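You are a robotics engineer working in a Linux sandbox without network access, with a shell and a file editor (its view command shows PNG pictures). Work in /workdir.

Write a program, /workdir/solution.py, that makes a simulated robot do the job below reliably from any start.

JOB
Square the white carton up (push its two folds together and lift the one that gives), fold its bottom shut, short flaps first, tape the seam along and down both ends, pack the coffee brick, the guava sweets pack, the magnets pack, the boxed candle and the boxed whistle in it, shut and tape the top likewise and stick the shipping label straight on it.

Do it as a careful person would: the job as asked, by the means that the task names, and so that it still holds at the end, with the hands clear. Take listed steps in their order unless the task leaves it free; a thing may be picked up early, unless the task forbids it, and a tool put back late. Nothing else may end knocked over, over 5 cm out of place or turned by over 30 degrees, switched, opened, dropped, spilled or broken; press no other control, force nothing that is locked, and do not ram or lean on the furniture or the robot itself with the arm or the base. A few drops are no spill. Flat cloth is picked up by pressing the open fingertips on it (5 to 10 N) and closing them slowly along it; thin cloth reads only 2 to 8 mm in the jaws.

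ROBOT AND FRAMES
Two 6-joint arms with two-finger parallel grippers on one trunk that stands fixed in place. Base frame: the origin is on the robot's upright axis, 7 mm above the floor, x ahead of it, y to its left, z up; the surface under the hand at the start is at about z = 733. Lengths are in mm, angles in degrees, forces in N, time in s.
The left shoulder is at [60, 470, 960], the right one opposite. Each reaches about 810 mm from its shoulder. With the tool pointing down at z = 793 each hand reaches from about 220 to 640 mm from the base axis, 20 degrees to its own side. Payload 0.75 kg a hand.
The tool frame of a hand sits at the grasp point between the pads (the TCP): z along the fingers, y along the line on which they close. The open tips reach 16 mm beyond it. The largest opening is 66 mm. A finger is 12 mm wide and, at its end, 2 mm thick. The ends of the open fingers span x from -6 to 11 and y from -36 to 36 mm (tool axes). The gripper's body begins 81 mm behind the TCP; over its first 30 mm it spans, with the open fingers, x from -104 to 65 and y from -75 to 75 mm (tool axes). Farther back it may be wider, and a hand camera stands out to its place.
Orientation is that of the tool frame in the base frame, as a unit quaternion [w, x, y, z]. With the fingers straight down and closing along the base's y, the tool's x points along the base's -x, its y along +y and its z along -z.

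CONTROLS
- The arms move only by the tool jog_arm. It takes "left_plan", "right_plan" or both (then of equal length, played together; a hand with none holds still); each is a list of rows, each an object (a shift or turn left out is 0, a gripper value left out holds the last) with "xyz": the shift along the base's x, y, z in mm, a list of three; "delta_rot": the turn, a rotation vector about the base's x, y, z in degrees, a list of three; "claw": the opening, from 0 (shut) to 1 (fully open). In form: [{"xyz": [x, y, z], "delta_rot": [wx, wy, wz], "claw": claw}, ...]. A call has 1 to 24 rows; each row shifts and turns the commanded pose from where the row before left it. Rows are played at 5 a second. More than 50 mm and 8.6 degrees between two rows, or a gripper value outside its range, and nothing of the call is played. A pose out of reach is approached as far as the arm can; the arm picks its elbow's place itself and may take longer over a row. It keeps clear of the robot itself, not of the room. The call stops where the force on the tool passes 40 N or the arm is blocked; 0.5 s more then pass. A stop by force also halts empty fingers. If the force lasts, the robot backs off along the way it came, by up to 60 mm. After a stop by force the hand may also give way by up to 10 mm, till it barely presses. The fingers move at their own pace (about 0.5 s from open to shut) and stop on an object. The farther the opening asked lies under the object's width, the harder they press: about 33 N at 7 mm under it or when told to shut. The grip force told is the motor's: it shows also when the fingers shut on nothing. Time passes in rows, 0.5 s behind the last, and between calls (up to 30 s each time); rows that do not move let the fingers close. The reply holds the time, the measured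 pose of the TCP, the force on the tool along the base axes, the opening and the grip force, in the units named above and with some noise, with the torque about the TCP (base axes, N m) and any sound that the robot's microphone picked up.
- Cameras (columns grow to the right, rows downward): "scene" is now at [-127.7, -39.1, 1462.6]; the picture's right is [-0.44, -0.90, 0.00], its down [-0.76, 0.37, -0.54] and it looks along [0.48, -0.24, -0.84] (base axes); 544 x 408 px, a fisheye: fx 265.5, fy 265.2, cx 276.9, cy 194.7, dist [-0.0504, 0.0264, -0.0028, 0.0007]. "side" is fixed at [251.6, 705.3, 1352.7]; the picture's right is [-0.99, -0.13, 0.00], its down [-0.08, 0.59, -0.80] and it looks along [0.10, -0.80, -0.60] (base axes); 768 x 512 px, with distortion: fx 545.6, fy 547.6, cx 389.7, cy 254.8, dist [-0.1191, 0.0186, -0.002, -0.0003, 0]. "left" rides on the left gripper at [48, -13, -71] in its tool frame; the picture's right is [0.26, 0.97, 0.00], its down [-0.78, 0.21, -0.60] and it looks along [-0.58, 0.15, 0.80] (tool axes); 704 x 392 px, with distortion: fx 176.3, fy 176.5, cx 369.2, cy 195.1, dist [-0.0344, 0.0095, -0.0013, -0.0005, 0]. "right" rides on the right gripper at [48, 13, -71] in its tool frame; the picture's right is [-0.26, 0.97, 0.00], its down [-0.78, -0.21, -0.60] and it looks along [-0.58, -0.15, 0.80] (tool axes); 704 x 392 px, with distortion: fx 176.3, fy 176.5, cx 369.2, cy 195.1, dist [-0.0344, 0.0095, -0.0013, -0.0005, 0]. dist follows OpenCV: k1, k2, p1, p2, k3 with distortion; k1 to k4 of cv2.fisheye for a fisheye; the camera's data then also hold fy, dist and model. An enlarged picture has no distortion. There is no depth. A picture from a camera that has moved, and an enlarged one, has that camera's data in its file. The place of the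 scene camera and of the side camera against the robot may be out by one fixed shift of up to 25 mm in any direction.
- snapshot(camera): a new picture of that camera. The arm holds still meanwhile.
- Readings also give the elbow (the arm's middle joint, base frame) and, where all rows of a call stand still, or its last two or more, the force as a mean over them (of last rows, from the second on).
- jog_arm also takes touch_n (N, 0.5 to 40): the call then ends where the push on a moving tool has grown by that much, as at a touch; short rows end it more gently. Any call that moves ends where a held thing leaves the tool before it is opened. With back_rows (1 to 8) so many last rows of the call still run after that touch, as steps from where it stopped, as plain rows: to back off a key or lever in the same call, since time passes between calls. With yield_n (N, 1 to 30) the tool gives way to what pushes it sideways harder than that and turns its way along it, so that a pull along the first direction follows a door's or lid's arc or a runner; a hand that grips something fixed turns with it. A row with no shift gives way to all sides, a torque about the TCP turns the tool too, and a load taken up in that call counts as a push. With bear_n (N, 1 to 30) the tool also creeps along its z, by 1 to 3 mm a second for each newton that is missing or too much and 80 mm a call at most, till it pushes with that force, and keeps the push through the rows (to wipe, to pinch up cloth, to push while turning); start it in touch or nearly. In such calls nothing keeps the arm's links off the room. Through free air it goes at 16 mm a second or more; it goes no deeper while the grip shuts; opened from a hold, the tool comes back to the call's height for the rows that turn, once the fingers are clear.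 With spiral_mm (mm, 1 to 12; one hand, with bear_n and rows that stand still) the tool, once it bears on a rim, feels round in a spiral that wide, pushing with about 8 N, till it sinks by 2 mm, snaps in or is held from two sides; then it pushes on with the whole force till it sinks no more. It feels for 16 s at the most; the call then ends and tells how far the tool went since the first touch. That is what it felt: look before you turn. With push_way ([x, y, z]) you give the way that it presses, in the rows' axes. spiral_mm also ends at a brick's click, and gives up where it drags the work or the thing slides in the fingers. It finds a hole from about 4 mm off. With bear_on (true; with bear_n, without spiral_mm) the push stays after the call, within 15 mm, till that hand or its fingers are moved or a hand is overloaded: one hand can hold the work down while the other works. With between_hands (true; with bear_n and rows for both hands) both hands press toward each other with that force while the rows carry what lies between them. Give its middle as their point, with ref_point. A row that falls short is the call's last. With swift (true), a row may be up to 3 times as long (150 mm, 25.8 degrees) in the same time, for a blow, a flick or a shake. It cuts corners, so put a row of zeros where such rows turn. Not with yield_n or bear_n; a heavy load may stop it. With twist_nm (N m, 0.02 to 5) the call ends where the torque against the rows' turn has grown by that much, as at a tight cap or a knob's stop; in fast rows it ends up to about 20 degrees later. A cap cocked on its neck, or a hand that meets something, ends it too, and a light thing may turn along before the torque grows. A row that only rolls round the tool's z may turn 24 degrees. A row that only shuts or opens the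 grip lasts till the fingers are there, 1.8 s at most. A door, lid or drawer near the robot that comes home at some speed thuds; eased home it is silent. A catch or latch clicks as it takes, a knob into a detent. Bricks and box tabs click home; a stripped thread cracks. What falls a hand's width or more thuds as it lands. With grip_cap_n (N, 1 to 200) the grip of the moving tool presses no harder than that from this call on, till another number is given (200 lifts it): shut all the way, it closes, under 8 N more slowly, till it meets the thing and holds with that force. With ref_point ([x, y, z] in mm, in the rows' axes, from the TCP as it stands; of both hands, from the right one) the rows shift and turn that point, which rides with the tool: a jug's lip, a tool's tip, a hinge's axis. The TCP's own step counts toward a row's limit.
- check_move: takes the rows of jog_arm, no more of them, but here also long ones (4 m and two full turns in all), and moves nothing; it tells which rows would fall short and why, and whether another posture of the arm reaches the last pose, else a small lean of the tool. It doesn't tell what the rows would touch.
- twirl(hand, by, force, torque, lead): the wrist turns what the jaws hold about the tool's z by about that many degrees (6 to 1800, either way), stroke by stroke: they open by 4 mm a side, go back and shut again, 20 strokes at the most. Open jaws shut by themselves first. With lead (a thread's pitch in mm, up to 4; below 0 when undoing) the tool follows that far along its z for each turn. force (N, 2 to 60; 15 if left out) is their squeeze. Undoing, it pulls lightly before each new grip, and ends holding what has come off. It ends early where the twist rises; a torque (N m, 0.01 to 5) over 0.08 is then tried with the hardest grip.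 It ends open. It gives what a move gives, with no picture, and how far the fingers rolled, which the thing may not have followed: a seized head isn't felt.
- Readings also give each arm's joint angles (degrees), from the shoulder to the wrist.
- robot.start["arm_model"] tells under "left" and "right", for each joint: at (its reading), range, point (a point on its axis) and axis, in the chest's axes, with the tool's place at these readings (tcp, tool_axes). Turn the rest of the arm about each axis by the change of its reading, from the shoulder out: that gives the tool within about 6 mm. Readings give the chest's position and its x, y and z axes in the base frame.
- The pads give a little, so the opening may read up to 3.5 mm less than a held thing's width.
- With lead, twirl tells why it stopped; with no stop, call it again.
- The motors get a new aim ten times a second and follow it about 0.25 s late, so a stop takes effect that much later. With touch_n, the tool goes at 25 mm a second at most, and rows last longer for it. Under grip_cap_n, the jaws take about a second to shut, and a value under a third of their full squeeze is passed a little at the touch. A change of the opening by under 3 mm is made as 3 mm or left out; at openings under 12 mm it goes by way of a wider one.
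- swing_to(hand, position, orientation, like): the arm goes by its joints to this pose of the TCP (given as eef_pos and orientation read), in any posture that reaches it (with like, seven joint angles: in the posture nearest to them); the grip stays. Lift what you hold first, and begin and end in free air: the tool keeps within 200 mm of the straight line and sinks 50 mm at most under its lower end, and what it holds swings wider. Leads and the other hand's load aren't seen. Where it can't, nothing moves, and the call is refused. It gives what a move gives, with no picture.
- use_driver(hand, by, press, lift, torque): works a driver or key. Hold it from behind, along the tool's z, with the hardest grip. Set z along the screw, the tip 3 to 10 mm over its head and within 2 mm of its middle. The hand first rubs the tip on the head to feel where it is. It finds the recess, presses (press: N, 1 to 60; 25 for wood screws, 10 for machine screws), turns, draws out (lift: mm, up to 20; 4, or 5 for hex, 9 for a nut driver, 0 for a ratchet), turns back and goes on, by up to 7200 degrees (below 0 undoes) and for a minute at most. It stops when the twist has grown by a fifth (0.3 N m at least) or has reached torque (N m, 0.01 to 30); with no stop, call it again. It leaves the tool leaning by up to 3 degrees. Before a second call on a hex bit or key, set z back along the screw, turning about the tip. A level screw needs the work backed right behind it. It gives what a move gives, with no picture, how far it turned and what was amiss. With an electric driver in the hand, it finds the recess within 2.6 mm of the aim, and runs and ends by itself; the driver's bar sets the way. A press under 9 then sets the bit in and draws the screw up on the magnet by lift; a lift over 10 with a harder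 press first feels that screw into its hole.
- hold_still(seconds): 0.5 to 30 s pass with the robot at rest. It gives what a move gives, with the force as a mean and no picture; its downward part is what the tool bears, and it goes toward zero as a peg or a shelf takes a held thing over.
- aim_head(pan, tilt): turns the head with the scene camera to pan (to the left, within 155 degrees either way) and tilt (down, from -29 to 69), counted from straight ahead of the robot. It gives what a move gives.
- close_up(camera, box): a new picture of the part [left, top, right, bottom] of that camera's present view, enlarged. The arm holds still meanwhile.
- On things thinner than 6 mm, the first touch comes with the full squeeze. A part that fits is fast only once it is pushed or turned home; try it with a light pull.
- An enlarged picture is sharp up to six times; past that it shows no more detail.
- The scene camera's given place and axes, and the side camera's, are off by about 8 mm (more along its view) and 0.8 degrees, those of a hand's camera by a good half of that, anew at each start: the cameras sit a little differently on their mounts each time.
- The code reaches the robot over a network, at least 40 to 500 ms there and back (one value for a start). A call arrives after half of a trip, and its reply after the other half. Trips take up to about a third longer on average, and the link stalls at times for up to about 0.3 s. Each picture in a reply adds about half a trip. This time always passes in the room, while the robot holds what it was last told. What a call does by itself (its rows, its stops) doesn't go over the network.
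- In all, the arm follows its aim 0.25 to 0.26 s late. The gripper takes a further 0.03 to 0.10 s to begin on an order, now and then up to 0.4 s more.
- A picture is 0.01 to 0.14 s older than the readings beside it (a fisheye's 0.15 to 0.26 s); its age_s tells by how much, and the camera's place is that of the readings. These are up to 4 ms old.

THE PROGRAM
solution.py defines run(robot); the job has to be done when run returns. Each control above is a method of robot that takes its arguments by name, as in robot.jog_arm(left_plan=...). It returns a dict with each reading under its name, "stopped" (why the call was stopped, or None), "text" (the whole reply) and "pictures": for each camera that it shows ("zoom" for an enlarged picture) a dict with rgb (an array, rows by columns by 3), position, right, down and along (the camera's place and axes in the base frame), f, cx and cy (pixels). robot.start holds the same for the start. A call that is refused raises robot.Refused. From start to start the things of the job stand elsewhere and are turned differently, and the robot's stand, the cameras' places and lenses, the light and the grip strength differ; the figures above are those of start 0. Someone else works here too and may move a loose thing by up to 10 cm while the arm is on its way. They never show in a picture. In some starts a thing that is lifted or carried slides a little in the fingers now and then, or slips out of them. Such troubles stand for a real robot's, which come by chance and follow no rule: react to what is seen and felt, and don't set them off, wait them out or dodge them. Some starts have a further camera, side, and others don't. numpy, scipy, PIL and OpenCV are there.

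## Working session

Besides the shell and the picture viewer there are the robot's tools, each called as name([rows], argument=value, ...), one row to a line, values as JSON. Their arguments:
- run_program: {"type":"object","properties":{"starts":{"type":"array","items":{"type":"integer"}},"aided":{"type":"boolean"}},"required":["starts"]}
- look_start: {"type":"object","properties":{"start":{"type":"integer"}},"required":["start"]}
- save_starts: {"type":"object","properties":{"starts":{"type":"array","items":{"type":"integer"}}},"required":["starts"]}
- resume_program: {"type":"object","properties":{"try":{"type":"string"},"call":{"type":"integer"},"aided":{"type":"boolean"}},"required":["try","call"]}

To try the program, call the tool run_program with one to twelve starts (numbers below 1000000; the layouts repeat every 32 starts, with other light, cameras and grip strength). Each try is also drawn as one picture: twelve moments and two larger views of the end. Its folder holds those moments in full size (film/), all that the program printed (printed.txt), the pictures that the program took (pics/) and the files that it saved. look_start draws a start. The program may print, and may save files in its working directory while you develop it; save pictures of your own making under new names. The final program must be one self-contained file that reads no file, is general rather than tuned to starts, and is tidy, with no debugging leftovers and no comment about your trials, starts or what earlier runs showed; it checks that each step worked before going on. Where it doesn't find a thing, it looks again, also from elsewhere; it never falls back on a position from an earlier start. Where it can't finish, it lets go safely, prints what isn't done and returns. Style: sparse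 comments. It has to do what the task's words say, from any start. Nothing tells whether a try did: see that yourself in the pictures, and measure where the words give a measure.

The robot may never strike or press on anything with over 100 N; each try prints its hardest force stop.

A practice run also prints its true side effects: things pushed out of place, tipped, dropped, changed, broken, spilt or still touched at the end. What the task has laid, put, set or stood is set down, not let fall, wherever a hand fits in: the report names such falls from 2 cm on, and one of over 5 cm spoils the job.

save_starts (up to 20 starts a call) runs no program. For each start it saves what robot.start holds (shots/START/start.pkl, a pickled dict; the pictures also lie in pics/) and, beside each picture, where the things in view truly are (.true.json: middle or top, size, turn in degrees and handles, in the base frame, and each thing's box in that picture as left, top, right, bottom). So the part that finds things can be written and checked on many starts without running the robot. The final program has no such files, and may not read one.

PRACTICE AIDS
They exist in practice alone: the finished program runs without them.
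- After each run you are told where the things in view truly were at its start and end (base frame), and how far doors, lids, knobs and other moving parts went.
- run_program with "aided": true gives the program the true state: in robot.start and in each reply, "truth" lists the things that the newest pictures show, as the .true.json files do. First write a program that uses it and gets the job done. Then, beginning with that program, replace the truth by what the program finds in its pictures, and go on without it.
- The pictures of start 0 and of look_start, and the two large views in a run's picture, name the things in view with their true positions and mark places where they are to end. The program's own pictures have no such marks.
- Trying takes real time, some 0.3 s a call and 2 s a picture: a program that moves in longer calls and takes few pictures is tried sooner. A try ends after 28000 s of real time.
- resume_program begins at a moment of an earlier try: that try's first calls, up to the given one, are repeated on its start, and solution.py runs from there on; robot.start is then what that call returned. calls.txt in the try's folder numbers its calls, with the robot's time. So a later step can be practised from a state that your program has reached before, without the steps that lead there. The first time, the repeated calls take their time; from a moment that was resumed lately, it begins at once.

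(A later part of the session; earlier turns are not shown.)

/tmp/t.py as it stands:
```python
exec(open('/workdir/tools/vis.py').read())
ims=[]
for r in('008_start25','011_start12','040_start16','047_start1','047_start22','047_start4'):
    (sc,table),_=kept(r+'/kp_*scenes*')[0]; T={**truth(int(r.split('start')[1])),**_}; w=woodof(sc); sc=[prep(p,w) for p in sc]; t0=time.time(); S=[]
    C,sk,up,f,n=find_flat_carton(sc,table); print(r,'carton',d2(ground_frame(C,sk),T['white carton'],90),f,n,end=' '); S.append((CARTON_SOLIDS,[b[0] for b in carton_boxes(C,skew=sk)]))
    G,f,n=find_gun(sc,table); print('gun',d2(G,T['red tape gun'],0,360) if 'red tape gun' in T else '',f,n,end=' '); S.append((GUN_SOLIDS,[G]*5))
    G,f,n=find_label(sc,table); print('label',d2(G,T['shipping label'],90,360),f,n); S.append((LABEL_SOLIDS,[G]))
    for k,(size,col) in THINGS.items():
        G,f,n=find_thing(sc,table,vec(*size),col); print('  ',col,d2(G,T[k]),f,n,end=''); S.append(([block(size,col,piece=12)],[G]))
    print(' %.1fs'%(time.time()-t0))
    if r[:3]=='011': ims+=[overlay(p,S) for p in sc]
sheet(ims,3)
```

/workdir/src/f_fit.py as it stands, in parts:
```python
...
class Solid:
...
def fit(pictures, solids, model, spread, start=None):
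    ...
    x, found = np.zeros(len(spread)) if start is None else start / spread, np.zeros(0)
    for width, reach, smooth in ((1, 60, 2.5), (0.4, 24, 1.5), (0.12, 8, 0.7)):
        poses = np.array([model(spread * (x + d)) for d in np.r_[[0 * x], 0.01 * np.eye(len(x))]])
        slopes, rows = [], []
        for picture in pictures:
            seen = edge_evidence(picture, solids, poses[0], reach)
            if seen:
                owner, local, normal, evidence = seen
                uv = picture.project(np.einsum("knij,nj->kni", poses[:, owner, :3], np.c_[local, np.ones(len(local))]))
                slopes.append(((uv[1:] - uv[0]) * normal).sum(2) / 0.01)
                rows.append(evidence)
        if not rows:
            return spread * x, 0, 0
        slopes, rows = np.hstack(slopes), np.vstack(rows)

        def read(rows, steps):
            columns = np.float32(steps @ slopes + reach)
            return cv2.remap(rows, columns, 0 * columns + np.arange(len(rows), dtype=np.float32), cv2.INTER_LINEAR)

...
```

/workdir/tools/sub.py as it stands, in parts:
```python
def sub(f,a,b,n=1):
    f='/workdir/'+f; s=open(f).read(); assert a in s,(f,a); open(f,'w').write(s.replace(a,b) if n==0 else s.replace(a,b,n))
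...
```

```bash
cd /workdir && cat tools/vis.py tools/load.py tools/sub.py tools/dry.py tools/d.sh tools/build.py exp/harness.py; python3 - <<'E'
exec(open('/workdir/tools/sub.py').read())
s=open('src/f_fit.py').read()
s=s.replace("""(poses[:, owner, :3, :3] @ local[..., None])[..., 0] + poses[:, owner, :3, 3])""","""np.einsum("knij,nj->kni", poses[:, owner, :3], np.c_[local, np.ones(len(local))]))""")
open('src/f_fit.py','w').write(s)
E
python3 /tmp/t.py
```

```text
exec(open('/workdir/tools/load.py').read())
def woodof(ps):
    v=np.concatenate([p.rgb.reshape(-1,1,3) for p in ps]); h,s,l=hsv(v); return np.median(v[(h>=10)&(h<=20)&(s>70)&(s<170)&(l>60)],0)
AL,AR=arms()
def prep(p,wood,ql=PARKED,qr=PARKED,wl=66,wr=66,boxes=()):
    p.balanced=np.float32(p.rgb*WOOD/wood); a,b=arm_spheres(AL,ql,wl),arm_spheres(AR,qr,wr); p.spheres=(np.r_[a[0][0],b[0][0]],np.r_[a[1],b[1]]); p.boxes=[PLATFORM,*boxes]; return p
def overlay(p,sets,k=1,crop=None,text=''):
    im=cv2.resize(p.rgb[...,::-1],None,fx=k,fy=k,interpolation=cv2.INTER_CUBIC)
    for solids,poses in sets:
        e=edge_evidence(p,solids,poses,2)
        if e:
            P=np.array(poses)[e[0]]; uv=p.project((P[:,:3,:3]@e[1][...,None])[...,0]+P[:,:3,3])
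            for u,n,v in zip(uv,e[2],e[3][:,1:4].max(1)):
                t=n[::-1]*[1,-1]*2.5; cv2.line(im,tuple(np.int32(((u-t+.5)*k-.5)*16)),tuple(np.int32(((u+t+.5)*k-.5)*16)),(0,255,0) if v>.55 else (255,0,255),1,cv2.LINE_AA,4)
    cv2.putText(im,text,(3,14),0,.5,(0,255,255)); return im
def sheet(ims,n,name='m'):
    h,w=max(i.shape[0] for i in ims),max(i.shape[1] for i in ims); ims=[cv2.copyMakeBorder(i,0,h-i.shape[0],0,w-i.shape[1],0) for i in ims]; ims+=[ims[0]*0]*(-len(ims)%n)
    cv2.imwrite(f'/workdir/view/{name}.png',np.vstack([np.hstack(ims[i:i+n]) for i in range(0,len(ims),n)]))
def d2(T,t,add=0,per=180): return '(%.1f %.1f %.1f)'%(*(T[:2,3]-t['centre'][:2]),wrap(heading(T[:3,0])-t['yaw']-add,per))
import glob,pickle,sys,json,time
sys.path.insert(0,'/workdir/tools')
from truth import *
from mont import mont
for _f in sorted(glob.glob('/workdir/src/*.py')): exec(compile(open(_f).read(),_f,'exec'))
np.set_printoptions(precision=2,suppress=True,linewidth=200)
exec(open('/workdir/exp/harness.py').read()); exec(open('/workdir/exp/lib1.py').read()); SPY=None
np.set_printoptions(precision=2,suppress=True,linewidth=200)
def kept(pat): return [loads(open(f,'rb').read()) for f in sorted(glob.glob('/workdir/runs/'+pat))]
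def ortho(p,F,xr,yr,z,res=4,grid=10):
    xs=np.arange(xr[0],xr[1],1/res); ys=np.arange(yr[1],yr[0],-1/res)
    P=np.stack([*np.meshgrid(xs,ys),np.full((len(ys),len(xs)),z)],-1)
    im=p.sample(apply(F,P))[...,::-1].copy(); ov=im.copy()
    for x in range(xr[0],xr[1],grid):
        cv2.line(ov,(int((x-xr[0])*res),0),(int((x-xr[0])*res),9999),(255,255,0),1)
        if x%(2*grid)==0:
            for i in(im,ov): cv2.putText(i,str(x),(int((x-xr[0])*res),12),0,.4,(255,255,255))
    for y in range(yr[0],yr[1],grid):
        cv2.line(ov,(0,int((yr[1]-y)*res)),(9999,int((yr[1]-y)*res)),(255,255,0),1)
        if y%(2*grid)==0:
            for i in(im,ov): cv2.putText(i,str(y),(0,int((yr[1]-y)*res)),0,.4,(255,255,255))
    return cv2.addWeighted(im,.7,ov,.3,0)
def arms():
    st=start(0); A=Arm('left',st),Arm('right',st)
    for a in A: a.aim=PARKED
    return A
def draw(sph,boxes,at=(380,0,900),k=.75,size=(520,440),views=((0,90),(0,0),(90,0)),text=''):
    out=[]
    for az,el in views:
        R=rz(az)@ry(el); right,up,dep=-R[:,1],R[:,2],R[:,0]
        im=np.full((size[1],size[0],3),255,np.uint8)
        px=lambda P:np.int32(np.c_[(P-at)@right*k+size[0]/2,-(P-at)@up*k+size[1]/2])
        for (c,r),col in zip(sph,((200,120,60),(60,60,200))):
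            c=c.reshape(-1,3); r=np.resize(r,len(c)); g=gaps(c,r,boxes)
            for p,rr,gg in zip(px(c),r,g): cv2.circle(im,tuple(map(int,p)),max(1,int(rr*k)),col if gg>-1 else (255,0,255),1 if gg>-1 else 2)
        for T,s in boxes:
            P=px(apply(T,box_corners(s)))
            for i in range(8):
                for b_ in(1,2,4):
                    if not i&b_: cv2.line(im,tuple(map(int,P[i])),tuple(map(int,P[i|b_])),(0,0,0))
        cv2.putText(im,text,(3,14),0,.5,(0,100,0)); im[-1]=0; im[:,-1]=0; out.append(im)
    return np.hstack(out)
def replay(run,ck):
    global SPY
    class S: T={}; fresh=set(); n=0; t=0
    SPY=S(); st,SPY.T=loads(open(glob.glob(f'/workdir/runs/{ck}')[0],'rb').read()); b=st[0]
    for n,k,r,kw in pickle.load(open(glob.glob(f'/workdir/runs/{run}*/trace.pkl')[0],'rb')):
        Spy.note(SPY,r); SPY.n=n; SPY.t=r.get('time_s',0)
        if 'left_eef_pos' in r:
            for a in b.arms: a.read(r)
            yield n,k,b,kw
def sub(f,a,b,n=1):
    f='/workdir/'+f; s=open(f).read(); assert a in s,(f,a); open(f,'w').write(s.replace(a,b) if n==0 else s.replace(a,b,n))
def cut(f,a,b,new):
    f='/workdir/'+f; s=open(f).read(); i=s.index(a); j=s.index(b,i) if b else len(s); open(f,'w').write(s[:i]+new+s[j:])
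# runs solution.py's main from its checkpoint on a robot that follows perfectly
import sys,traceback
G={'__name__':'__main__'}
G=globals()
exec(compile(open('/workdir/solution.py').read(),'solution.py','exec'),G)
class Fake:
    last={"text":""};n=0;t=0;fresh=set();Refused=KeyError
    def __getattr__(s,k): return lambda **kw:{'stopped':None}
SPY=Fake(); state,SPY.T=loads(base64.b64decode(RESUME[0]))
class Any(np.float64):
    __lt__=__gt__=lambda s,o:True
def _call(self,control,**kw):
    SPY.n+=1
    for a in self.arms:
        a.read_q=a.aim-a.error; a.read_pose=a.forward(a.read_q); a.width=a.opening or Any(10)
    return {'stopped':None,'text':''}
Body.call=_call
Body.snapshot=lambda s,c: s.placed(c,s.views[c].copy())
Body.close_up=lambda s,c,p: s.placed(c,s.views[c].copy())
shot=keep=checkpoint=lambda *a,**k:None
_play=Body.play
def play(self,*S,**kw):
    if '-v' in sys.argv:
        for s in S:
            q=np.array(s.joints); print(SPY.n,s.arm.name[0],len(q),q[-1].round(),'min|q4| %.0f'%np.abs(q[:,4]).min())
    return _play(self,*S,**kw)
Body.play=play
try: main(SPY,state); print('dry ok',SPY.n,'calls',*[l for l in _LOG if 'TIGHT' in l or 'choose' in l or 'easiest' in l or 'plan' in l],sep='\n ')
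except Exception:
    print(''.join(l[:200] for l in traceback.format_exc().splitlines(True)[3:] if l.strip()[:1] not in '~^')); print(*[l for l in _LOG[:-1] if 'easiest' in l or 'plan' in l],_LOG[-1:],sep='\n'); open('/workdir/solution.py','w').write('def run(robot): print("dry run failed")\nraise SystemExit\n(')
#!/bin/bash
cd /workdir; python3 tools/build.py "$@" && python3 tools/dry.py $V | awk '{$1=$1};1' | tr '\n' ';' | sed 's/min|q4|/m/g; s/\. / /g; s/[0-9]* t0 //g; s/np.float64//g; s/\(\.[0-9]\)[0-9]*/\1/g'
import sys,glob,base64,re
src='\n\n'.join(open(f).read() for f in sorted(glob.glob('/workdir/src/*.py')))
res='None'
if len(sys.argv)>2:
    f=sorted(glob.glob(f'/workdir/runs/{sys.argv[2]+("" if "start" in sys.argv[2] else "*")}/ck_{sys.argv[3]}_*.pkl'))[0]; n=int(re.findall(r'_(\d+).pkl',f)[0])
    res='(%r,%d)'%(base64.b64encode(open(f,'rb').read()).decode(),n); print('resume',f.split('/')[3],n,len(res))
out=src+open('/workdir/exp/harness.py').read()+open('/workdir/exp/lib1.py').read()+open(f'/workdir/exp/{sys.argv[1]}.py').read()+'\nRESUME='+res+'\n'
compile(out,'solution.py','exec'); open('/workdir/solution.py','w').write(out)


# ================= development harness
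import pickle, io, base64, zlib, time, traceback, json
np.set_printoptions(precision=1,suppress=True,linewidth=220)
_LOG=[]; _PICS=[]; _TRACE=[]
def ii(v): return '('+' '.join('%d'%round(x) for x in v)+')'
def _fmt(a):
    if isinstance(a,(float,np.floating)): return '%.2f'%a
    return str(a)
def log(*a): _LOG.append('%d t%.0f '%(SPY.n,SPY.t)+' '.join(map(_fmt,a)))
class Spy:
    def __init__(s,robot,n=0):
        s._r=robot; s.start=robot.start; s.Refused=robot.Refused; s.n=n; s.T={}; s.fresh=set(); s.t=robot.start.get('time_s',0); s.note(robot.start)
    def note(s,r):
        if r.get('truth'): s.fresh={t['name'].replace('white carton ','') for t in r['truth']}
        for t in r.get('truth') or []: s.T[t['name'].replace('white carton ','')]=t
    def __getattr__(s,k):
        if k.startswith('__'): raise AttributeError(k)
        def f(**kw):
            r=getattr(s._r,k)(**kw); s.n+=1; s.note(r); s.t=r.get('time_s',s.t); s.last=r
            _TRACE.append((s.n,k,{a:b for a,b in r.items() if a not in('pictures','text')},kw))
            if k not in('snapshot','close_up'):
                x=[l for l in r['text'].split('\n') if not l.startswith(('left_','right_','chest','head','time','left joints','right joints','stops so far'))]
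                if x: log('TEXT',x)
            return r
        return f
class _P(pickle.Pickler):
    def persistent_id(s,o):
        if isinstance(o,Spy): return '@spy'
        if isinstance(o,type) and globals().get(o.__name__) is o and o.__module__==__name__: return o.__name__
class _U(pickle.Unpickler):
    def persistent_load(s,n): return SPY if n=='@spy' else globals()[n]
def dumps(o):
    f=io.BytesIO(); _P(f).dump(o); return zlib.compress(f.getvalue(),3)
def loads(b): return _U(io.BytesIO(zlib.decompress(b))).load()
def checkpoint(name,state):
    SPY.hold_still(seconds=.5); slim(state[0])
    open('ck_%s_%d.pkl'%(name,SPY.n),'wb').write(dumps((state,SPY.T))); log('CHECKPOINT',name,'real %.0f'%(time.time()-_T0))
def keep(name,*o): open('kp_%04d_%s.pkl'%(SPY.n,name),'wb').write(dumps((o,{k:SPY.T[k] for k in SPY.fresh})))
def shot(b,name,cam='side',at=None,size=300):
    if cam=='side':
        if at is None: rgb=SPY.snapshot(camera='side')['pictures']['side']['rgb']
        else:
            v=b.views['side']; uv=np.clip(v.project(box_corners([size*.6]*3)+at),0,[768,512])
            rgb=SPY.close_up(camera='side',box=[int(x) for x in np.r_[uv.min(0),uv.max(0)]])['pictures']['zoom']['rgb']
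    else: rgb=(b.snapshot(cam) if at is None else b.close_up(cam,box_corners([size*.6]*3)+at)).rgb
    cv2.imwrite('v_%04d_%s.jpg'%(SPY.n,name),np.array(rgb,np.uint8)[...,::-1])
def angles():
    n=['right wall']+[a+' '+b+' flap' for b in('bottom','top') for a in('left','right','front','back')]
    v=['%d'%round(SPY.T[k]['now'])+('' if k in SPY.fresh else '?') if k in SPY.T else '-' for k in n]
    c=SPY.T.get('white carton',{})
    v[0]=next(('%.0f'%(SPY.T[k]['now'] if k!='back wall' else 180-SPY.T[k]['now']) for k in('right wall','left wall','back wall') if k in SPY.fresh),v[0])
    return 'W%s B[%s] T[%s] at %s y%s t%s%s'%(v[0],' '.join(v[1:5]),' '.join(v[5:]),c.get('centre'),c.get('yaw'),c.get('tilt'),'' if 'white carton' in SPY.fresh else '?')
def run(robot):
    global SPY,_T0
    _T0=time.time(); SPY=Spy(robot,RESUME[1] if RESUME else 0); state=None
    if RESUME:
        state,T=loads(base64.b64decode(RESUME[0])); SPY.T={**T,**SPY.T}
    try: main(SPY,state)
    except Exception:
        log('|'.join(l.strip()[:110] for l in traceback.format_exc().split('\n')[3:] if l.strip()[:1] not in '~^').replace('File "solution.py",','\n')); print(traceback.format_exc().strip().split('\n')[-1])
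    log('END real %.0f'%(time.time()-_T0))
    open('log.txt','w').write('\n'.join(_LOG)+'\n'); pickle.dump(_TRACE,open('trace.pkl','wb'))
def goto(b,*pairs,width=None):
    S=[]
    for a,T in pairs:
        P=a.postures(T)
        if not P: raise Failed(f'{a.name} no posture {T}')
        q=min(P,key=lambda q:np.abs(q-a.aim).sum()+1000*(q[4]*a.aim[4]<0)); S.append(Stroke(a,joint_line(a.aim,q),width))
    return b.play(*S)
def err(a): return offset(a.target,a.pose)
def slim(b):
    for v in b.views.values(): v.rgb=np.zeros_like(v.rgb); v.data=dict(v.data,rgb=v.rgb)
def begin(robot):
    b=Body(robot); table,scenes=calibrate(b); keep('scenes',scenes,table); b.snapshot('scene'); slim(b); checkpoint('cal',(b,table)); return b,table
def gun(R,tag=''):
    g=SPY.T['red tape gun']; h=g.get('handles',[g['centre']])[0]
    log(tag,'gun' if 'red tape gun' in SPY.fresh else 'gun?',apply(inv(R.pose),g['centre']),apply(inv(R.pose),h),'w',R.width,'err',err(R),'F',R.force,*[(k,SPY.T[k]) for k in SPY.fresh if 'tape' in k and 'gun' not in k])
def tipat(F,side,p,t,cam_up=False,roll=0,x=3):
    return F@pose(p,rx(-side*t)@rz(-side*90+180*cam_up)@DOWN@rz(roll))@pose([-x,0,-TIP])
def both(b,A,B,step=15,pushes=(None,None),**kw):
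    L,R=b.arms; n=max(len(between(L.target,A,step)),len(between(R.target,B,step)))
    return b.play(*[stroke(a,[nudged(a.target,offset(a.target,T)*(i+1)/n) for i in range(n)],push=p) for a,T,p in((L,A,pushes[0]),(R,B,pushes[1]))],**kw)
def branch(a,poses):
    P=[q for q in a.postures(poses[0]) if a.track(through(poses) or poses,q) is not None]
    if not P: raise Failed(f'{a.name} no branch {[len(a.postures(T)) for T in poses]}')
    return min(P,key=lambda q:np.abs(q-a.aim).sum())
def enter(b,*pairs,width=None):
    return b.play(*[Stroke(a,joint_line(a.aim,branch(a,P)),width) for a,P in pairs])
def tframe():
    """carton frame from truth: x=left, y=back, z=top"""
    T={k:SPY.T[k] for k in (SPY.fresh if sum('wall' in k or 'flap' in k for k in SPY.fresh)>3 else SPY.T)}; A,B=[],[]
    w=next((T[k]['now'] if k!='back wall' else 180-T[k]['now'] for k in('right wall','left wall','back wall') if k in T),SPY.T['right wall']['now'])
    mid={'left':vec(122,0,0),'right':vec(-122,0,0),'back':vec(-85*cos(w),1.7+85*sin(w),0),'front':vec(85*cos(w),-1.7-85*sin(w),0)}
    for n,m in mid.items():
        k=n+' wall' if n!='front' else 'white carton'; h=46.6 if n in('left','right') else 50.6
        if k in T: A.append(m); B.append(T[k]['centre'])
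        for e,s in(('top',1),('bottom',-1)):
            if f'{n} {e} flap' in T: A.append(m+s*h*Z); B.append(T[f'{n} {e} flap']['pivot'])
    A,B=np.array(A),np.array(B); Rm=Rotation.align_vectors(B-B.mean(0),A-A.mean(0))[0].as_matrix()
    return pose(B.mean(0)-Rm@A.mean(0),Rm)
def report(b,t):
    C=tframe(); log(t,angles().split(' at')[0],ii(C[:3,3]),'h%.0f z%s'%(heading(C[:3,0]),ii(np.degrees(np.arcsin(C[2,:3])))),'e',ii(err(b.left)[:3]),ii(err(b.right)[:3]),'F',ii(b.left.force),ii(b.right.force))
def kframe():
    C=tframe(); h=heading(C[:3,0]); return pose(C[:3,3],rz(135+wrap(h-135,180)))
def troom(table,skip=()):
    B=[(pose([600,0,table-50]),vec(1200,2000,100)),PLATFORM]
    for n,t in SPY.T.items():
        if n in skip: continue
        if n in('coffee brick','guava sweets pack','magnets pack','boxed candle','boxed whistle','label feeder','red tape gun'): B.append((pose(t['centre'],rz(t['yaw'])),vec(*t['size'])))
    if 'carton' not in skip:
        g=lambda e,o:[SPY.T.get(f'{n} {e} flap',{}).get('now',0) for n in o]
        B+=carton_boxes(tframe(),g('top',('left','back','right','front')),g('bottom',('left','front','right','back')))
    return B
def fly(b,B,*goals):
    G=[]
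    for a,P,w in goals:
        q=entry(a,P) if isinstance(P,list) else P
        if q is None: raise Failed(f'{a.name} no entry {[len(a.postures(T)) for T in P]}')
        G.append((a,q,w))
    for a,q,w in G:
        g=gaps(*arm_spheres(a,q,max(w or 0,a.width)),B); i=np.unravel_index(g.argmin(),g.shape)
        if g.min()<5: log('TIGHT',a.name,g.min(),'box',B[i[0]][1],'sphere',i[1],q)
    r=travel(b,B,*G)
    for a,q,w in G:
        if np.abs(a.q-q).max()>6: raise Failed(f'POSTURE OFF {a.name} {a.q} {q}')
    return r
def worst(arm,joints,B,w):
    g=np.stack([gaps(*arm_spheres(arm,joints,w),[x]) for x in B],1); i=np.unravel_index(g.argmin(),g.shape)
    return 'gap %.0f at %d/%d box%s sph%d'%(g.min(),i[0],len(joints),ii(B[i[1]][1]),i[2]) if g.min()<10 else ''
008_start25 carton (7.3 -5.8 -0.3) 115 131 gun (4.3 -0.2 0.9) 139 148 label (4.8 -1.8 -0.9) 122 122
   red (8.5 -0.7 -0.3) 47 51   pink (7.4 -1.2 -1.1) 49 51   yellow (9.4 -0.9 -3.9) 43 48   green (7.1 -2.0 -2.3) 35 36   blue (7.1 -1.3 1.5) 53 53 3.0s
011_start12 carton (-2.5 -8.0 -0.2) 82 90 gun (-37.4 -41.4 120.8) 26 84 label (-3.5 -4.0 -0.0) 66 68
   red (384.0 276.0 -1.0) 15 51   pink (-2.9 -4.3 0.4) 56 56   yellow (-3.3 -4.6 0.5) 47 48   green (-2.3 -4.0 -0.6) 72 72   blue (-85.6 438.2 -28.1) 6 15 3.7s
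040_start16 carton (6.0 2.1 -0.2) 81 117 gun (5.0 2.6 0.4) 151 162 label (4.4 1.0 0.3) 66 68
   red (93.7 -764.7 76.1) 25 51   pink (2.3 -0.9 0.8) 76 76   yellow (3.0 -0.2 -0.6) 57 61   green (3.6 0.3 1.3) 36 36   blue (181.4 524.8 87.2) 11 39 3.5s
047_start1 carton (-0.6 -3.6 0.4) 128 150 gun (0.6 -0.7 0.8) 165 182 label (-1.6 -0.2 0.3) 50 50
   red (-3.0 0.2 -0.5) 43 43   pink (-2.6 0.7 1.0) 51 51   yellow (-389.7 -989.2 47.5) 2 3   green (-1.4 0.0 -2.8) 43 43   blue (-2.1 0.2 1.4) 62 62 3.5s
047_start22 carton (-0.3 3.6 1.3) 116 132 gun (5.9 12.2 1.7) 144 154 label (1.1 12.1 1.5) 65 71
   red (-5.6 3.5 0.2) 47 51   pink (-8.3 4.7 1.1) 51 51   yellow (-264.0 -1007.3 -81.7) 2 4   green (-3.7 10.2 -1.7) 41 43   blue (-5.9 5.7 1.2) 48 48 3.6s
047_start4 carton (3.2 -3.7 -0.7) 110 128 gun (-0.1 0.4 0.2) 200 214 label (0.3 -1.5 -0.6) 68 68
   red (249.3 -649.6 -67.3) 33 73   pink (2.0 -1.1 -0.4) 51 51   yellow (-288.2 -1076.6 44.1) 2 3   green (1.3 -1.2 0.9) 40 40   blue (2.3 -0.4 1.1) 38 39 3.1s
```

View /workdir/view/m.png

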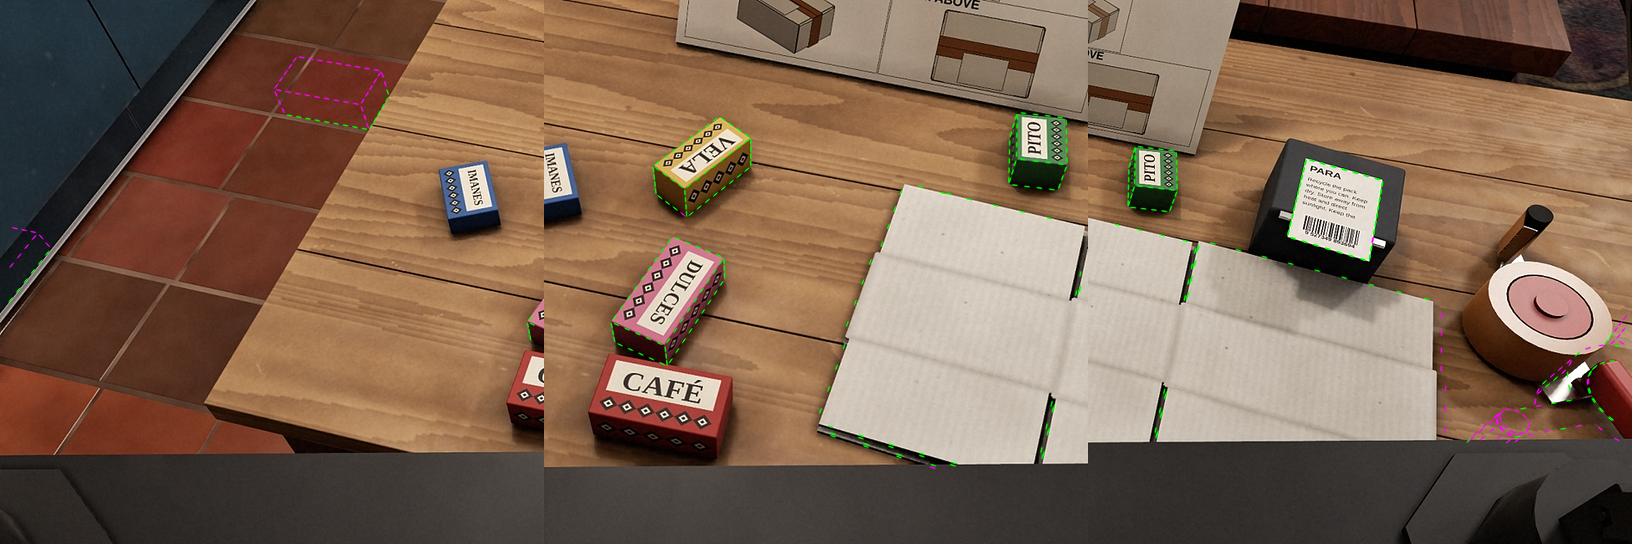

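```bash
cd /workdir && cat src/o_carry.py src/p_flaps.py src/r_tape.py
```

```text
# ---------------------------------------------------------------- moving the carton

LYING, STANDING, UPRIGHT = HALF_WIDTH + BOARD / 2, HALF_HEIGHT + FLAP, HALF_HEIGHT + BOARD / 2


def carton_pose(x, y, z, head, roll=0):
    return pose([x, y, z], rz(head) @ rx(roll))


def moved_to(C, place):
    return pose([*place[:2], C[2, 3]], rz(place[2] - heading(C[:3, 0])) @ C[:3, :3])


def distance_from(C, place):
    return norm(offset(C, moved_to(C, place)) * [1, 1, 0, 0, 0, 4])


def wall_grip(C, side, spot, turn, off=0):
    """Both fingertips on an end wall. They hold only when the fingers are nearly square to it."""
    R = C[:3, :3] @ rx(turn) @ axes(-side * X, -side * Y)
    return fingertip(apply(C, [side * (HALF_LENGTH + BOARD + off), *spot]), R @ ry(-9 * R[2, 0]))


def carry_course(table, start, goal):
    height = table + 215
    corners = [start, [*start[:2], height, *start[3:]], [*goal[:2], height, *goal[3:]], goal + 15 * np.eye(5)[2], goal]
    course = [start]
    for a, b, pace in zip(corners, np.array(corners[1:]), (1, 1.4, 1, 0.25)):
        course += list(np.linspace(a, b, int(max(norm((b - a)[:3]) / 16, norm((b - a)[3:]) / 5) / pace) + 2)[1:])
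    return [carton_pose(*state) for state in course]


def carry(job, goal, spot, opening):
    """Lifts the carton by its end walls and sets it down at goal (x, y, z, heading, roll)."""
    body, C = job.body, job.carton

    def plan():
        return carry_course(job.table, vec(*C[:3, 3], heading(C[:3, 0]), 90 * round(C[2, 1])), vec(*goal))

    def both(poses, offs=None):
        body.play(*[stroke(a, [wall_grip(T, a.side, spot, turns[a], off) for T in poses for off in offs or [0]],
                           push=None if offs else [pushing(-8 * a.side * T[:3, 0]) for T in poses]) for a in body.arms], learn=False)

    course, turns, entries = plan(), {}, []
    for arm in body.arms:
        def way(turn):
            return [wall_grip(C, arm.side, spot, turn, 30)] + [wall_grip(T, arm.side, spot, turn) for T in course[::-3][::-1]]
        (turns[arm],), q = easiest(arm, way, [range(0, 360, 15)], job.room("carton"), opening)
        entries.append((arm, q, opening))
    job.fly(*entries)
    C = job.see_carton()
    course = plan()
    both([C], (30, 30))
    body.settle(*body.arms, within=2.5)
    both([C], (24, 18, 12, 8, 4, 0))
    both([C] + course)
    job.carton = course[-1]
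    both(course[-1:], (0, 5, 12, 20, 30))


def stand_up(job):
    x, y, head = job.places["work"]
    carry(job, [x, y, job.table + STANDING, head, 0], (8, 0), OPENING)
    job.see_carton()


def turn_over(job):
    x, y, head = job.places["packing"]
    carry(job, [x, y, job.table + LYING, head, -90], (-40, 5), 50)
    job.see_carton()
    carry(job, [x + 10, y, job.table + UPRIGHT, head, -180], (-40, -26), 50)
    job.carton, job.skew = job.carton @ pose(R=rx(180)), -job.skew
    job.upper, job.lower = np.zeros(4), np.full(4, 90.0)
    job.see_carton()


def rim_pinch(side, lean, turn, height=0):
    """The fingers on either face of an upright long flap, from above."""
    return fingertip([side * 80, side * HALF_WIDTH, STANDING - 28 + height], ry(side * lean) @ rz(turn) @ DOWN)


def drag_open_carton(job, place):
    body, C = job.body, job.carton
    holds, entries = {}, []
    for arm in body.arms:
        def way(*hold):
            return [C @ rim_pinch(arm.side, *hold, 50)] + [T @ rim_pinch(arm.side, *hold) for T in (C, moved_to(C, place))]
        hold, q = easiest(arm, way, [(15, 30, 45), (0, 180)], job.room("carton"), 50)
        holds[arm] = partial(rim_pinch, arm.side, *hold)
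        entries.append((arm, q, 50))
    job.fly(*entries)
    C = job.see_carton()
    course = [C] + between(C, moved_to(C, place), 8, 1.5)
    body.lines(*[(a, C @ holds[a]()) for a in body.arms], step=12)
    body.play(*[Stroke(a, [a.aim] * 4, 0) for a in body.arms], learn=False, grip_cap_n=200)
    if min(a.width for a in body.arms) < 1:
        raise Failed("a hand missed the carton's flap")
    body.play(*[stroke(a, [T @ holds[a]() for T in course]) for a in body.arms], learn=False)
    job.carton = course[-1]
    body.play(*[Stroke(a, [a.aim] * 3, 50) for a in body.arms], learn=False)
    body.lines(*[(a, job.carton @ holds[a](55)) for a in body.arms], step=15)


def slide_carton(job, place):
    """One hand presses on the flat or the shut carton and takes it along."""
    body, C = job.body, job.carton
    height, force = (12, 14) if job.skew > 45 else (2 * UPRIGHT, 20)

    def way(along, turn, lean):
        press = fingertip([along, 0, 0], rz(turn) @ ry(lean) @ DOWN)
        start, end = [carton_pose(*at[:2], job.table + height, at[2]) @ press for at in ([*C[:2, 3], heading(C[:3, 0])], place)]
        return from_above(start, 45) + from_above(end, 45)[::-1]

    choices = (0, -40, 40, -80, 80), range(0, 360, 45), (-10, 10)
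    ways = [(score - abs(choice[0]) / 15, choice, q, arm) for arm in body.arms
            for score, choice, q in ranked(arm, way, choices, job.room("carton")[1:], OPENING)]
    if not ways:
        raise Failed("no hand reaches to slide the carton")
    _, choice, q, arm = max(ways, key=lambda found: found[0])
    log("plan slide", arm.name, choice, _)
    job.park(body.other(arm))
    job.fly((arm, q, OPENING))
    C = job.see_carton()
    over, start, end, off = way(*choice)
    body.line(arm, over, start, step=10, learn=False)
    body.play(stroke(arm, [start] * 2 + between(start, end, 8, 2), push=pushing(-force * Z)))
    job.carton = moved_to(C, place)
    body.line(arm, off)


def bring(job, move, place, within):
    for _ in range(3):
        if distance_from(job.carton, place) <= within:
            return
        move(job, place)
        job.see_carton()
    if distance_from(job.carton, place) > 2 * within:
        raise Failed("the carton does not come to its place")
# ---------------------------------------------------------------- folding the upper flaps


def on_flap(k, fold, place, end=1):
    """A point in the carton's frame, given as (off the flap's outer face, along its hinge, from its hinge)."""
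    return apply(hinge(k, end) @ pose(R=ry(-fold)), vec(*place) + BOARD / 2 * X)


def short_flap_push(side, lean, fold, off=0):
    point = on_flap(1 - side, fold, (off, -22 * side, np.interp(fold, [90, 110], [68, 76])))
    return fingertip(point, ry(side * lean) @ rx(-20) @ rz(-90) @ DOWN, 33 * side)


def left_flap_pull(fold, off=0):
    return fingertip(on_flap(0, fold, (off, -38, np.interp(fold, [40, 90], [70, 60]))), ry(-30) @ rx(-8) @ rz(-90) @ DOWN, 33)


def long_flap_pinch(side, fold, back=0):
    """The left hand takes the near long flap by its left edge, the right hand the far one by its right edge."""
    crease = pose([0, side * HALF_WIDTH, HALF_HEIGHT], rx(side * fold))
    return backed(crease @ fingertip([side * 88, 0, 60], pointing(90 + 90 * side, 10)), back)


def near_flap_push(fold, off=0):
    return fingertip(on_flap(1, fold, (off, -60, 53)), pointing(180, 58), -33)


def crease_short_flaps(job):
    """Both at once, so that the carton stays where it is."""
    body = job.body
    ways = {a: [job.carton @ T for T in [shifted(short_flap_push(a.side, 28, 0, 15), 45 * Z), short_flap_push(a.side, 28, 0, 15)]
                + [short_flap_push(a.side, 28, fold) for fold in range(0, 95, 6)]] for a in body.arms}
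    job.fly(*[(a, ways[a], OPENING) for a in body.arms])
    body.play(*[stroke(a, through(ways[a], 12) + between(ways[a][-1], shifted(ways[a][-1], 100 * Z))) for a in body.arms])
    job.upper[::2] = 47


def fold_flaps(job):
    """Folds the short flaps, then the long ones, and leaves them creased."""
    body, (left, right) = job.body, job.body.arms
    job.see_carton()
    if job.upper[0] < 38:
        crease_short_flaps(job)
        job.see_carton()
    C = job.carton
    near, far = partial(long_flap_pinch, 1), partial(long_flap_pinch, -1)
    right_flap_push = partial(short_flap_push, -1, 10)

    def sweep(arm, way, start, end, push=None):
        folds = np.linspace(start, end, int(abs(end - start) / 5.5) + 2)
        body.play(stroke(arm, [C @ way(a) for a in folds], push=push), learn=False)

    def line(arm, *poses, **options):
        body.line(arm, *[C @ T for T in poses], **options)

    def fly(*goals):
        job.fly(*[(arm, [C @ T for T in poses], width) for arm, poses, width in goals])

    first = np.maximum(job.upper - [15, 0, 15, 0], 0)
    fly((right, [shifted(right_flap_push(first[2], 15), 45 * Z), right_flap_push(90), left_flap_pull(first[0], 14), left_flap_pull(95)], OPENING),
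        (left, [near(first[1], 70), near(first[1]), near(35), near(70)], 50))
    line(left, near(first[1]), step=12)
    body.grip(left, 0, grip_cap_n=200)
    line(right, right_flap_push(first[2], 15), step=12)
    sweep(right, right_flap_push, first[2], 122)
    trace_flaps(job, "right")
    line(right, shifted(right_flap_push(122), 140 * Z), shifted(left_flap_pull(first[0], 14), 30 * Z), left_flap_pull(first[0], 14))
    sweep(right, left_flap_pull, first[0], 102)
    trace_flaps(job, "left")
    sweep(left, near, first[1], 36)
    line(right, shifted(left_flap_pull(95), vec(-20, -5, 60)), shifted(left_flap_pull(95), vec(-70, -10, 135)))
    sweep(left, near, 36, 70)
    trace_flaps(job, "near")
    job.upper[:3] = 80, 70, 90
    fly((right, [shifted(far(first[3], 20), 45 * Z), far(first[3]), far(35), far(70)], 50))
    line(right, far(first[3]), step=12)
    body.grip(right, 0, grip_cap_n=200)
    sweep(right, far, first[3], 70)
    trace_flaps(job, "far")
    sweep(left, near, 70, 45)
    body.grip(left, 20)
    line(left, near(45, 70), step=12)
    job.upper[:] = 70, 35, 90, 70
    fly((left, [near_flap_push(30, 25), near_flap_push(30), near_flap_push(60), near_flap_push(90)], OPENING))
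    line(left, near_flap_push(30, 5), step=10)
    sweep(left, near_flap_push, 30, 68)
    body.grip(right, 14)
    line(right, far(70, 70), step=12)
    sweep(left, near_flap_push, 68, 90, pushing(-12 * Z))
    trace_flaps(job, "shut")
    line(left, shifted(near_flap_push(90), 100 * Z), step=15)
    job.upper[:] = 75, 50, 90, 50
# ---------------------------------------------------------------- taping

GUN_BOXES = [((-88, -17, 24), (128, 24, 48)), ((66, 0, 29), (176, 128, 58))]
GUN_SPHERES = np.array([(x, -17, 29, 20) for x in range(-140, -20, 22)]
                       + [(36 + 28 * cos(a), 8 + 28 * sin(a), 29, 33) for a in range(0, 360, 60)]
                       + [(141, -52, 15, 16), (141, -52, 43, 16), (110, -40, 29, 32)])
ROLLER = vec(141, -52, 29)
ROLLER_RADIUS = 12.0
LEANS = (12, -12)


def handle_grip(x, z, slant=0):
    """The tool in the gun's frame (x to the roller, z up from its side plate)."""
    return pose([x, -17, z], ry(-slant) @ rx(180)) @ pose([-3.5, 0, -6.6])


TIP_GRIP, SAGGED_GRIP, DEEP_GRIP = handle_grip(-46, 16), handle_grip(-50, 15, 47), handle_grip(-56, -10)
END_GRIP = fingertip([-120, -17, 36], np.eye(3))


def hold_gun(arm, grip):
    arm.held, arm.load = Arm.held, None
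    if grip is not None:
        arm.held = np.c_[apply(inv(grip), GUN_SPHERES[:, :3]), GUN_SPHERES[:, 3]]
        arm.load = 4, apply(inv(grip), [20, -5, 25])


def over_gun(grip, lean, height):
    """The way down to a grip from above. It leans sideways, so that the wrist stays bent as it is for taping."""
    return [shifted(grip @ pose(R=rx(lean * k)), z * Z) for k, z in ((1.7, height), (1.2, 60), (1, 0))]


def pick_gun(job):
    body, right = job.body, job.body.right
    right.bends = (-1,)
    grip = job.see_gun(job.gun) @ TIP_GRIP
    (lean,), q = easiest(right, lambda lean: over_gun(grip, lean, 230), [LEANS], [PLATFORM], 50)
    high, low, grip = over_gun(grip, lean, 230)
    job.fly((right, right.track(between(high, low), q)[-1], 50))
    body.line(right, grip, step=12)
    body.settle(right)
    body.grip(right, 0, grip_cap_n=200)
    if not 17 < right.width < 28:
        raise Failed("the tape gun's handle is not in the fingers")
    job.gun = None
    hold_gun(right, SAGGED_GRIP)
    body.line(right, low, high, step=12)


def deepen_grip(job):
    """The fingertips alone let the gun twist, so the left hand holds it while the right takes it deeper."""
    body, (left, right) = job.body, job.body.arms
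    gun = pose([300, 190, 1110], pointing(97, 0)) @ inv(DEEP_GRIP)
    job.fly((right, [gun @ TIP_GRIP @ pose(R=ry(-11))], None), (left, [backed(gun @ END_GRIP, 110), gun @ END_GRIP], OPENING))
    body.grip(right, 0, grip_cap_n=13)
    body.grip(right, 0, grip_cap_n=200)
    hold_gun(right, TIP_GRIP)
    body.line(right, gun @ TIP_GRIP)
    body.settle(left, right)
    gun = job.see_gun(right.pose @ inv(TIP_GRIP), right)
    body.line(left, backed(gun @ END_GRIP, 45), gun @ END_GRIP, step=15)
    body.settle(left)
    body.grip(left, 0, grip_cap_n=200)
    if not 17 < left.width < 28:
        raise Failed("the left hand did not get the tape gun")
    hold_gun(left, END_GRIP)
    hold_gun(right, None)
    body.play(Stroke(left, [left.aim] * 3), Stroke(right, [right.aim] * 3, 55))
    gun = job.see_gun(left.pose @ inv(END_GRIP), left)
    body.line(right, gun @ DEEP_GRIP, step=8)
    body.settle(right)
    body.grip(right, 0)
    if not 13 < right.width < 20:
        raise Failed("the right hand did not get the tape gun back")
    hold_gun(left, None)
    hold_gun(right, DEEP_GRIP)
    body.play(Stroke(left, [left.aim] * 3, OPENING), Stroke(right, [right.aim] * 3))
    body.line(left, backed(left.target, 80))


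def press_seam(job):
    """The open left hand comes down astride the seam and holds both long flaps shut."""
    body, left = job.body, job.body.left
    at = lambda z: job.lid @ fingertip([60, 0, z], pointing(180, 58))
    job.fly((left, [at(95), at(0)], OPENING))
    body.settle(left)
    body.line(left, at(25), step=8, learn=False)
    body.line(left, at(0), step=6, push=pushing(-12 * Z))
    job.upper[:] = 90


def lay_tape(job):
    body, (left, right) = job.body, job.body.arms
    lid, grip, wall = job.lid, DEEP_GRIP, HALF_LENGTH + BOARD / 2 + ROLLER_RADIUS

    def at(x, z, lean):
        return lid @ pose([x, 0, z], ry(lean) @ axes(Y, -X)) @ pose(-ROLLER) @ grip

    def roll(*places, push=None, step=4):
        push = push and pushing(lid[:3, :3] @ vec(push[0], 0, push[1]), apply(inv(grip), ROLLER))
        body.line(right, *[at(*place) for place in places], step=step, push=push, learn=False)
        trace_gun(job, grip)

    def sight():
        body.settle(right)
        return inv(job.see_gun(right.pose @ inv(grip), right)) @ right.pose

    course = [(-wall - 30, 40, -20), (-wall - 15, -48, -20), (-wall, 25, 0), (100, 12, 10), (wall + 6, 16, 50), (wall, -40, 50)]
    job.fly((right, [at(*place) for place in course], None))
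    press_seam(job)
    lid = job.see_carton() @ inv(job.carton) @ job.lid
    roll((-wall - 25, -48, -20), step=15)
    grip = sight()
    roll((-wall - 2, -48, -20))
    roll((-wall + 8, -48, -20), (-wall + 8, -5, -20), push=(6, 0))
    roll((-wall - 4, 0, -20), (-wall - 2, 28, -10), (-106, 26, 5), step=6)
    grip = sight()
    roll((-106, 12, 5), step=3)
    roll((-106, 12, 5), (-106, 12, 5), (-35, 12, 5), push=(0, -7), step=5)
    body.line(left, shifted(left.target, lid[:3, :3] @ vec(40, 0, 50)))
    corner = lambda head, pitch, turn, z=0: lid @ fingertip([100, -62, z], pointing(head, pitch, turn))
    sweep = right.track(through([right.target] + [at(*place) for place in course[3:]], 40, 14))
    choice, q = easiest(left, lambda *c: [corner(*c, 30), corner(*c)], [(100, 115, 130), (20, 35), (-40, 0)],
                        job.room("carton"), 0, [arm_spheres(right, q, 20) for q in sweep],
                        carton_boxes(job.carton, job.upper, job.lower))
    job.fly((left, q, 0))
    body.line(left, corner(*choice), step=6, learn=False)
    body.play(stroke(left, [corner(*choice)] * 2, push=pushing(-12 * Z)))
    roll((100, 12, 10), (120, 12, 20), push=(0, -7), step=7)
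    roll((120, 22, 20), (wall + 10, 22, 50), (wall + 8, -4, 50), step=6)
    grip = sight()
    roll((wall + 2, -4, 50))
    roll((wall - 8, -4, 50), (wall - 8, -4, 50), (wall - 8, -36, 50), push=(-5, 0), step=3)
    for lean in (38, 28):
        roll((wall - 8, -36, lean), push=(-5, 0))
        if "snap" in SPY.last["text"]:
            break
    roll((wall + 25, -36, 30), (wall + 25, 70, 10), step=10)
    body.line(left, corner(*choice, 40))
    return grip


def return_gun(job, grip):
    body, right = job.body, job.body.right

    def way(turn, lean):
        T = job.gun_home @ pose(R=rz(turn)) @ DEEP_GRIP
        return over_gun(shifted(T, (job.table + TIP + 4 - T[2, 3]) * Z), lean, 200)

    (turn, lean), q = easiest(right, way, [(0,), LEANS], [PLATFORM], 20)
    high, low, down = way(turn, lean)
    job.fly((right, q, None))
    job.see_gun(right.pose @ inv(grip), right)
    body.line(right, low, shifted(down, 20 * Z), step=9)
    hold_gun(right, None)
    body.line(right, down, step=4, learn=False)
    job.see_gun(right.pose @ inv(grip), right)
    body.play(Stroke(right, [right.aim] * 8, np.r_[np.linspace(16, 28, 5), 36, 44, 44]), learn=False)
    body.line(right, low, high)
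    right.bends = Arm.bends
    job.gun = job.see_gun(job.gun_home @ pose(R=rz(turn)))
```

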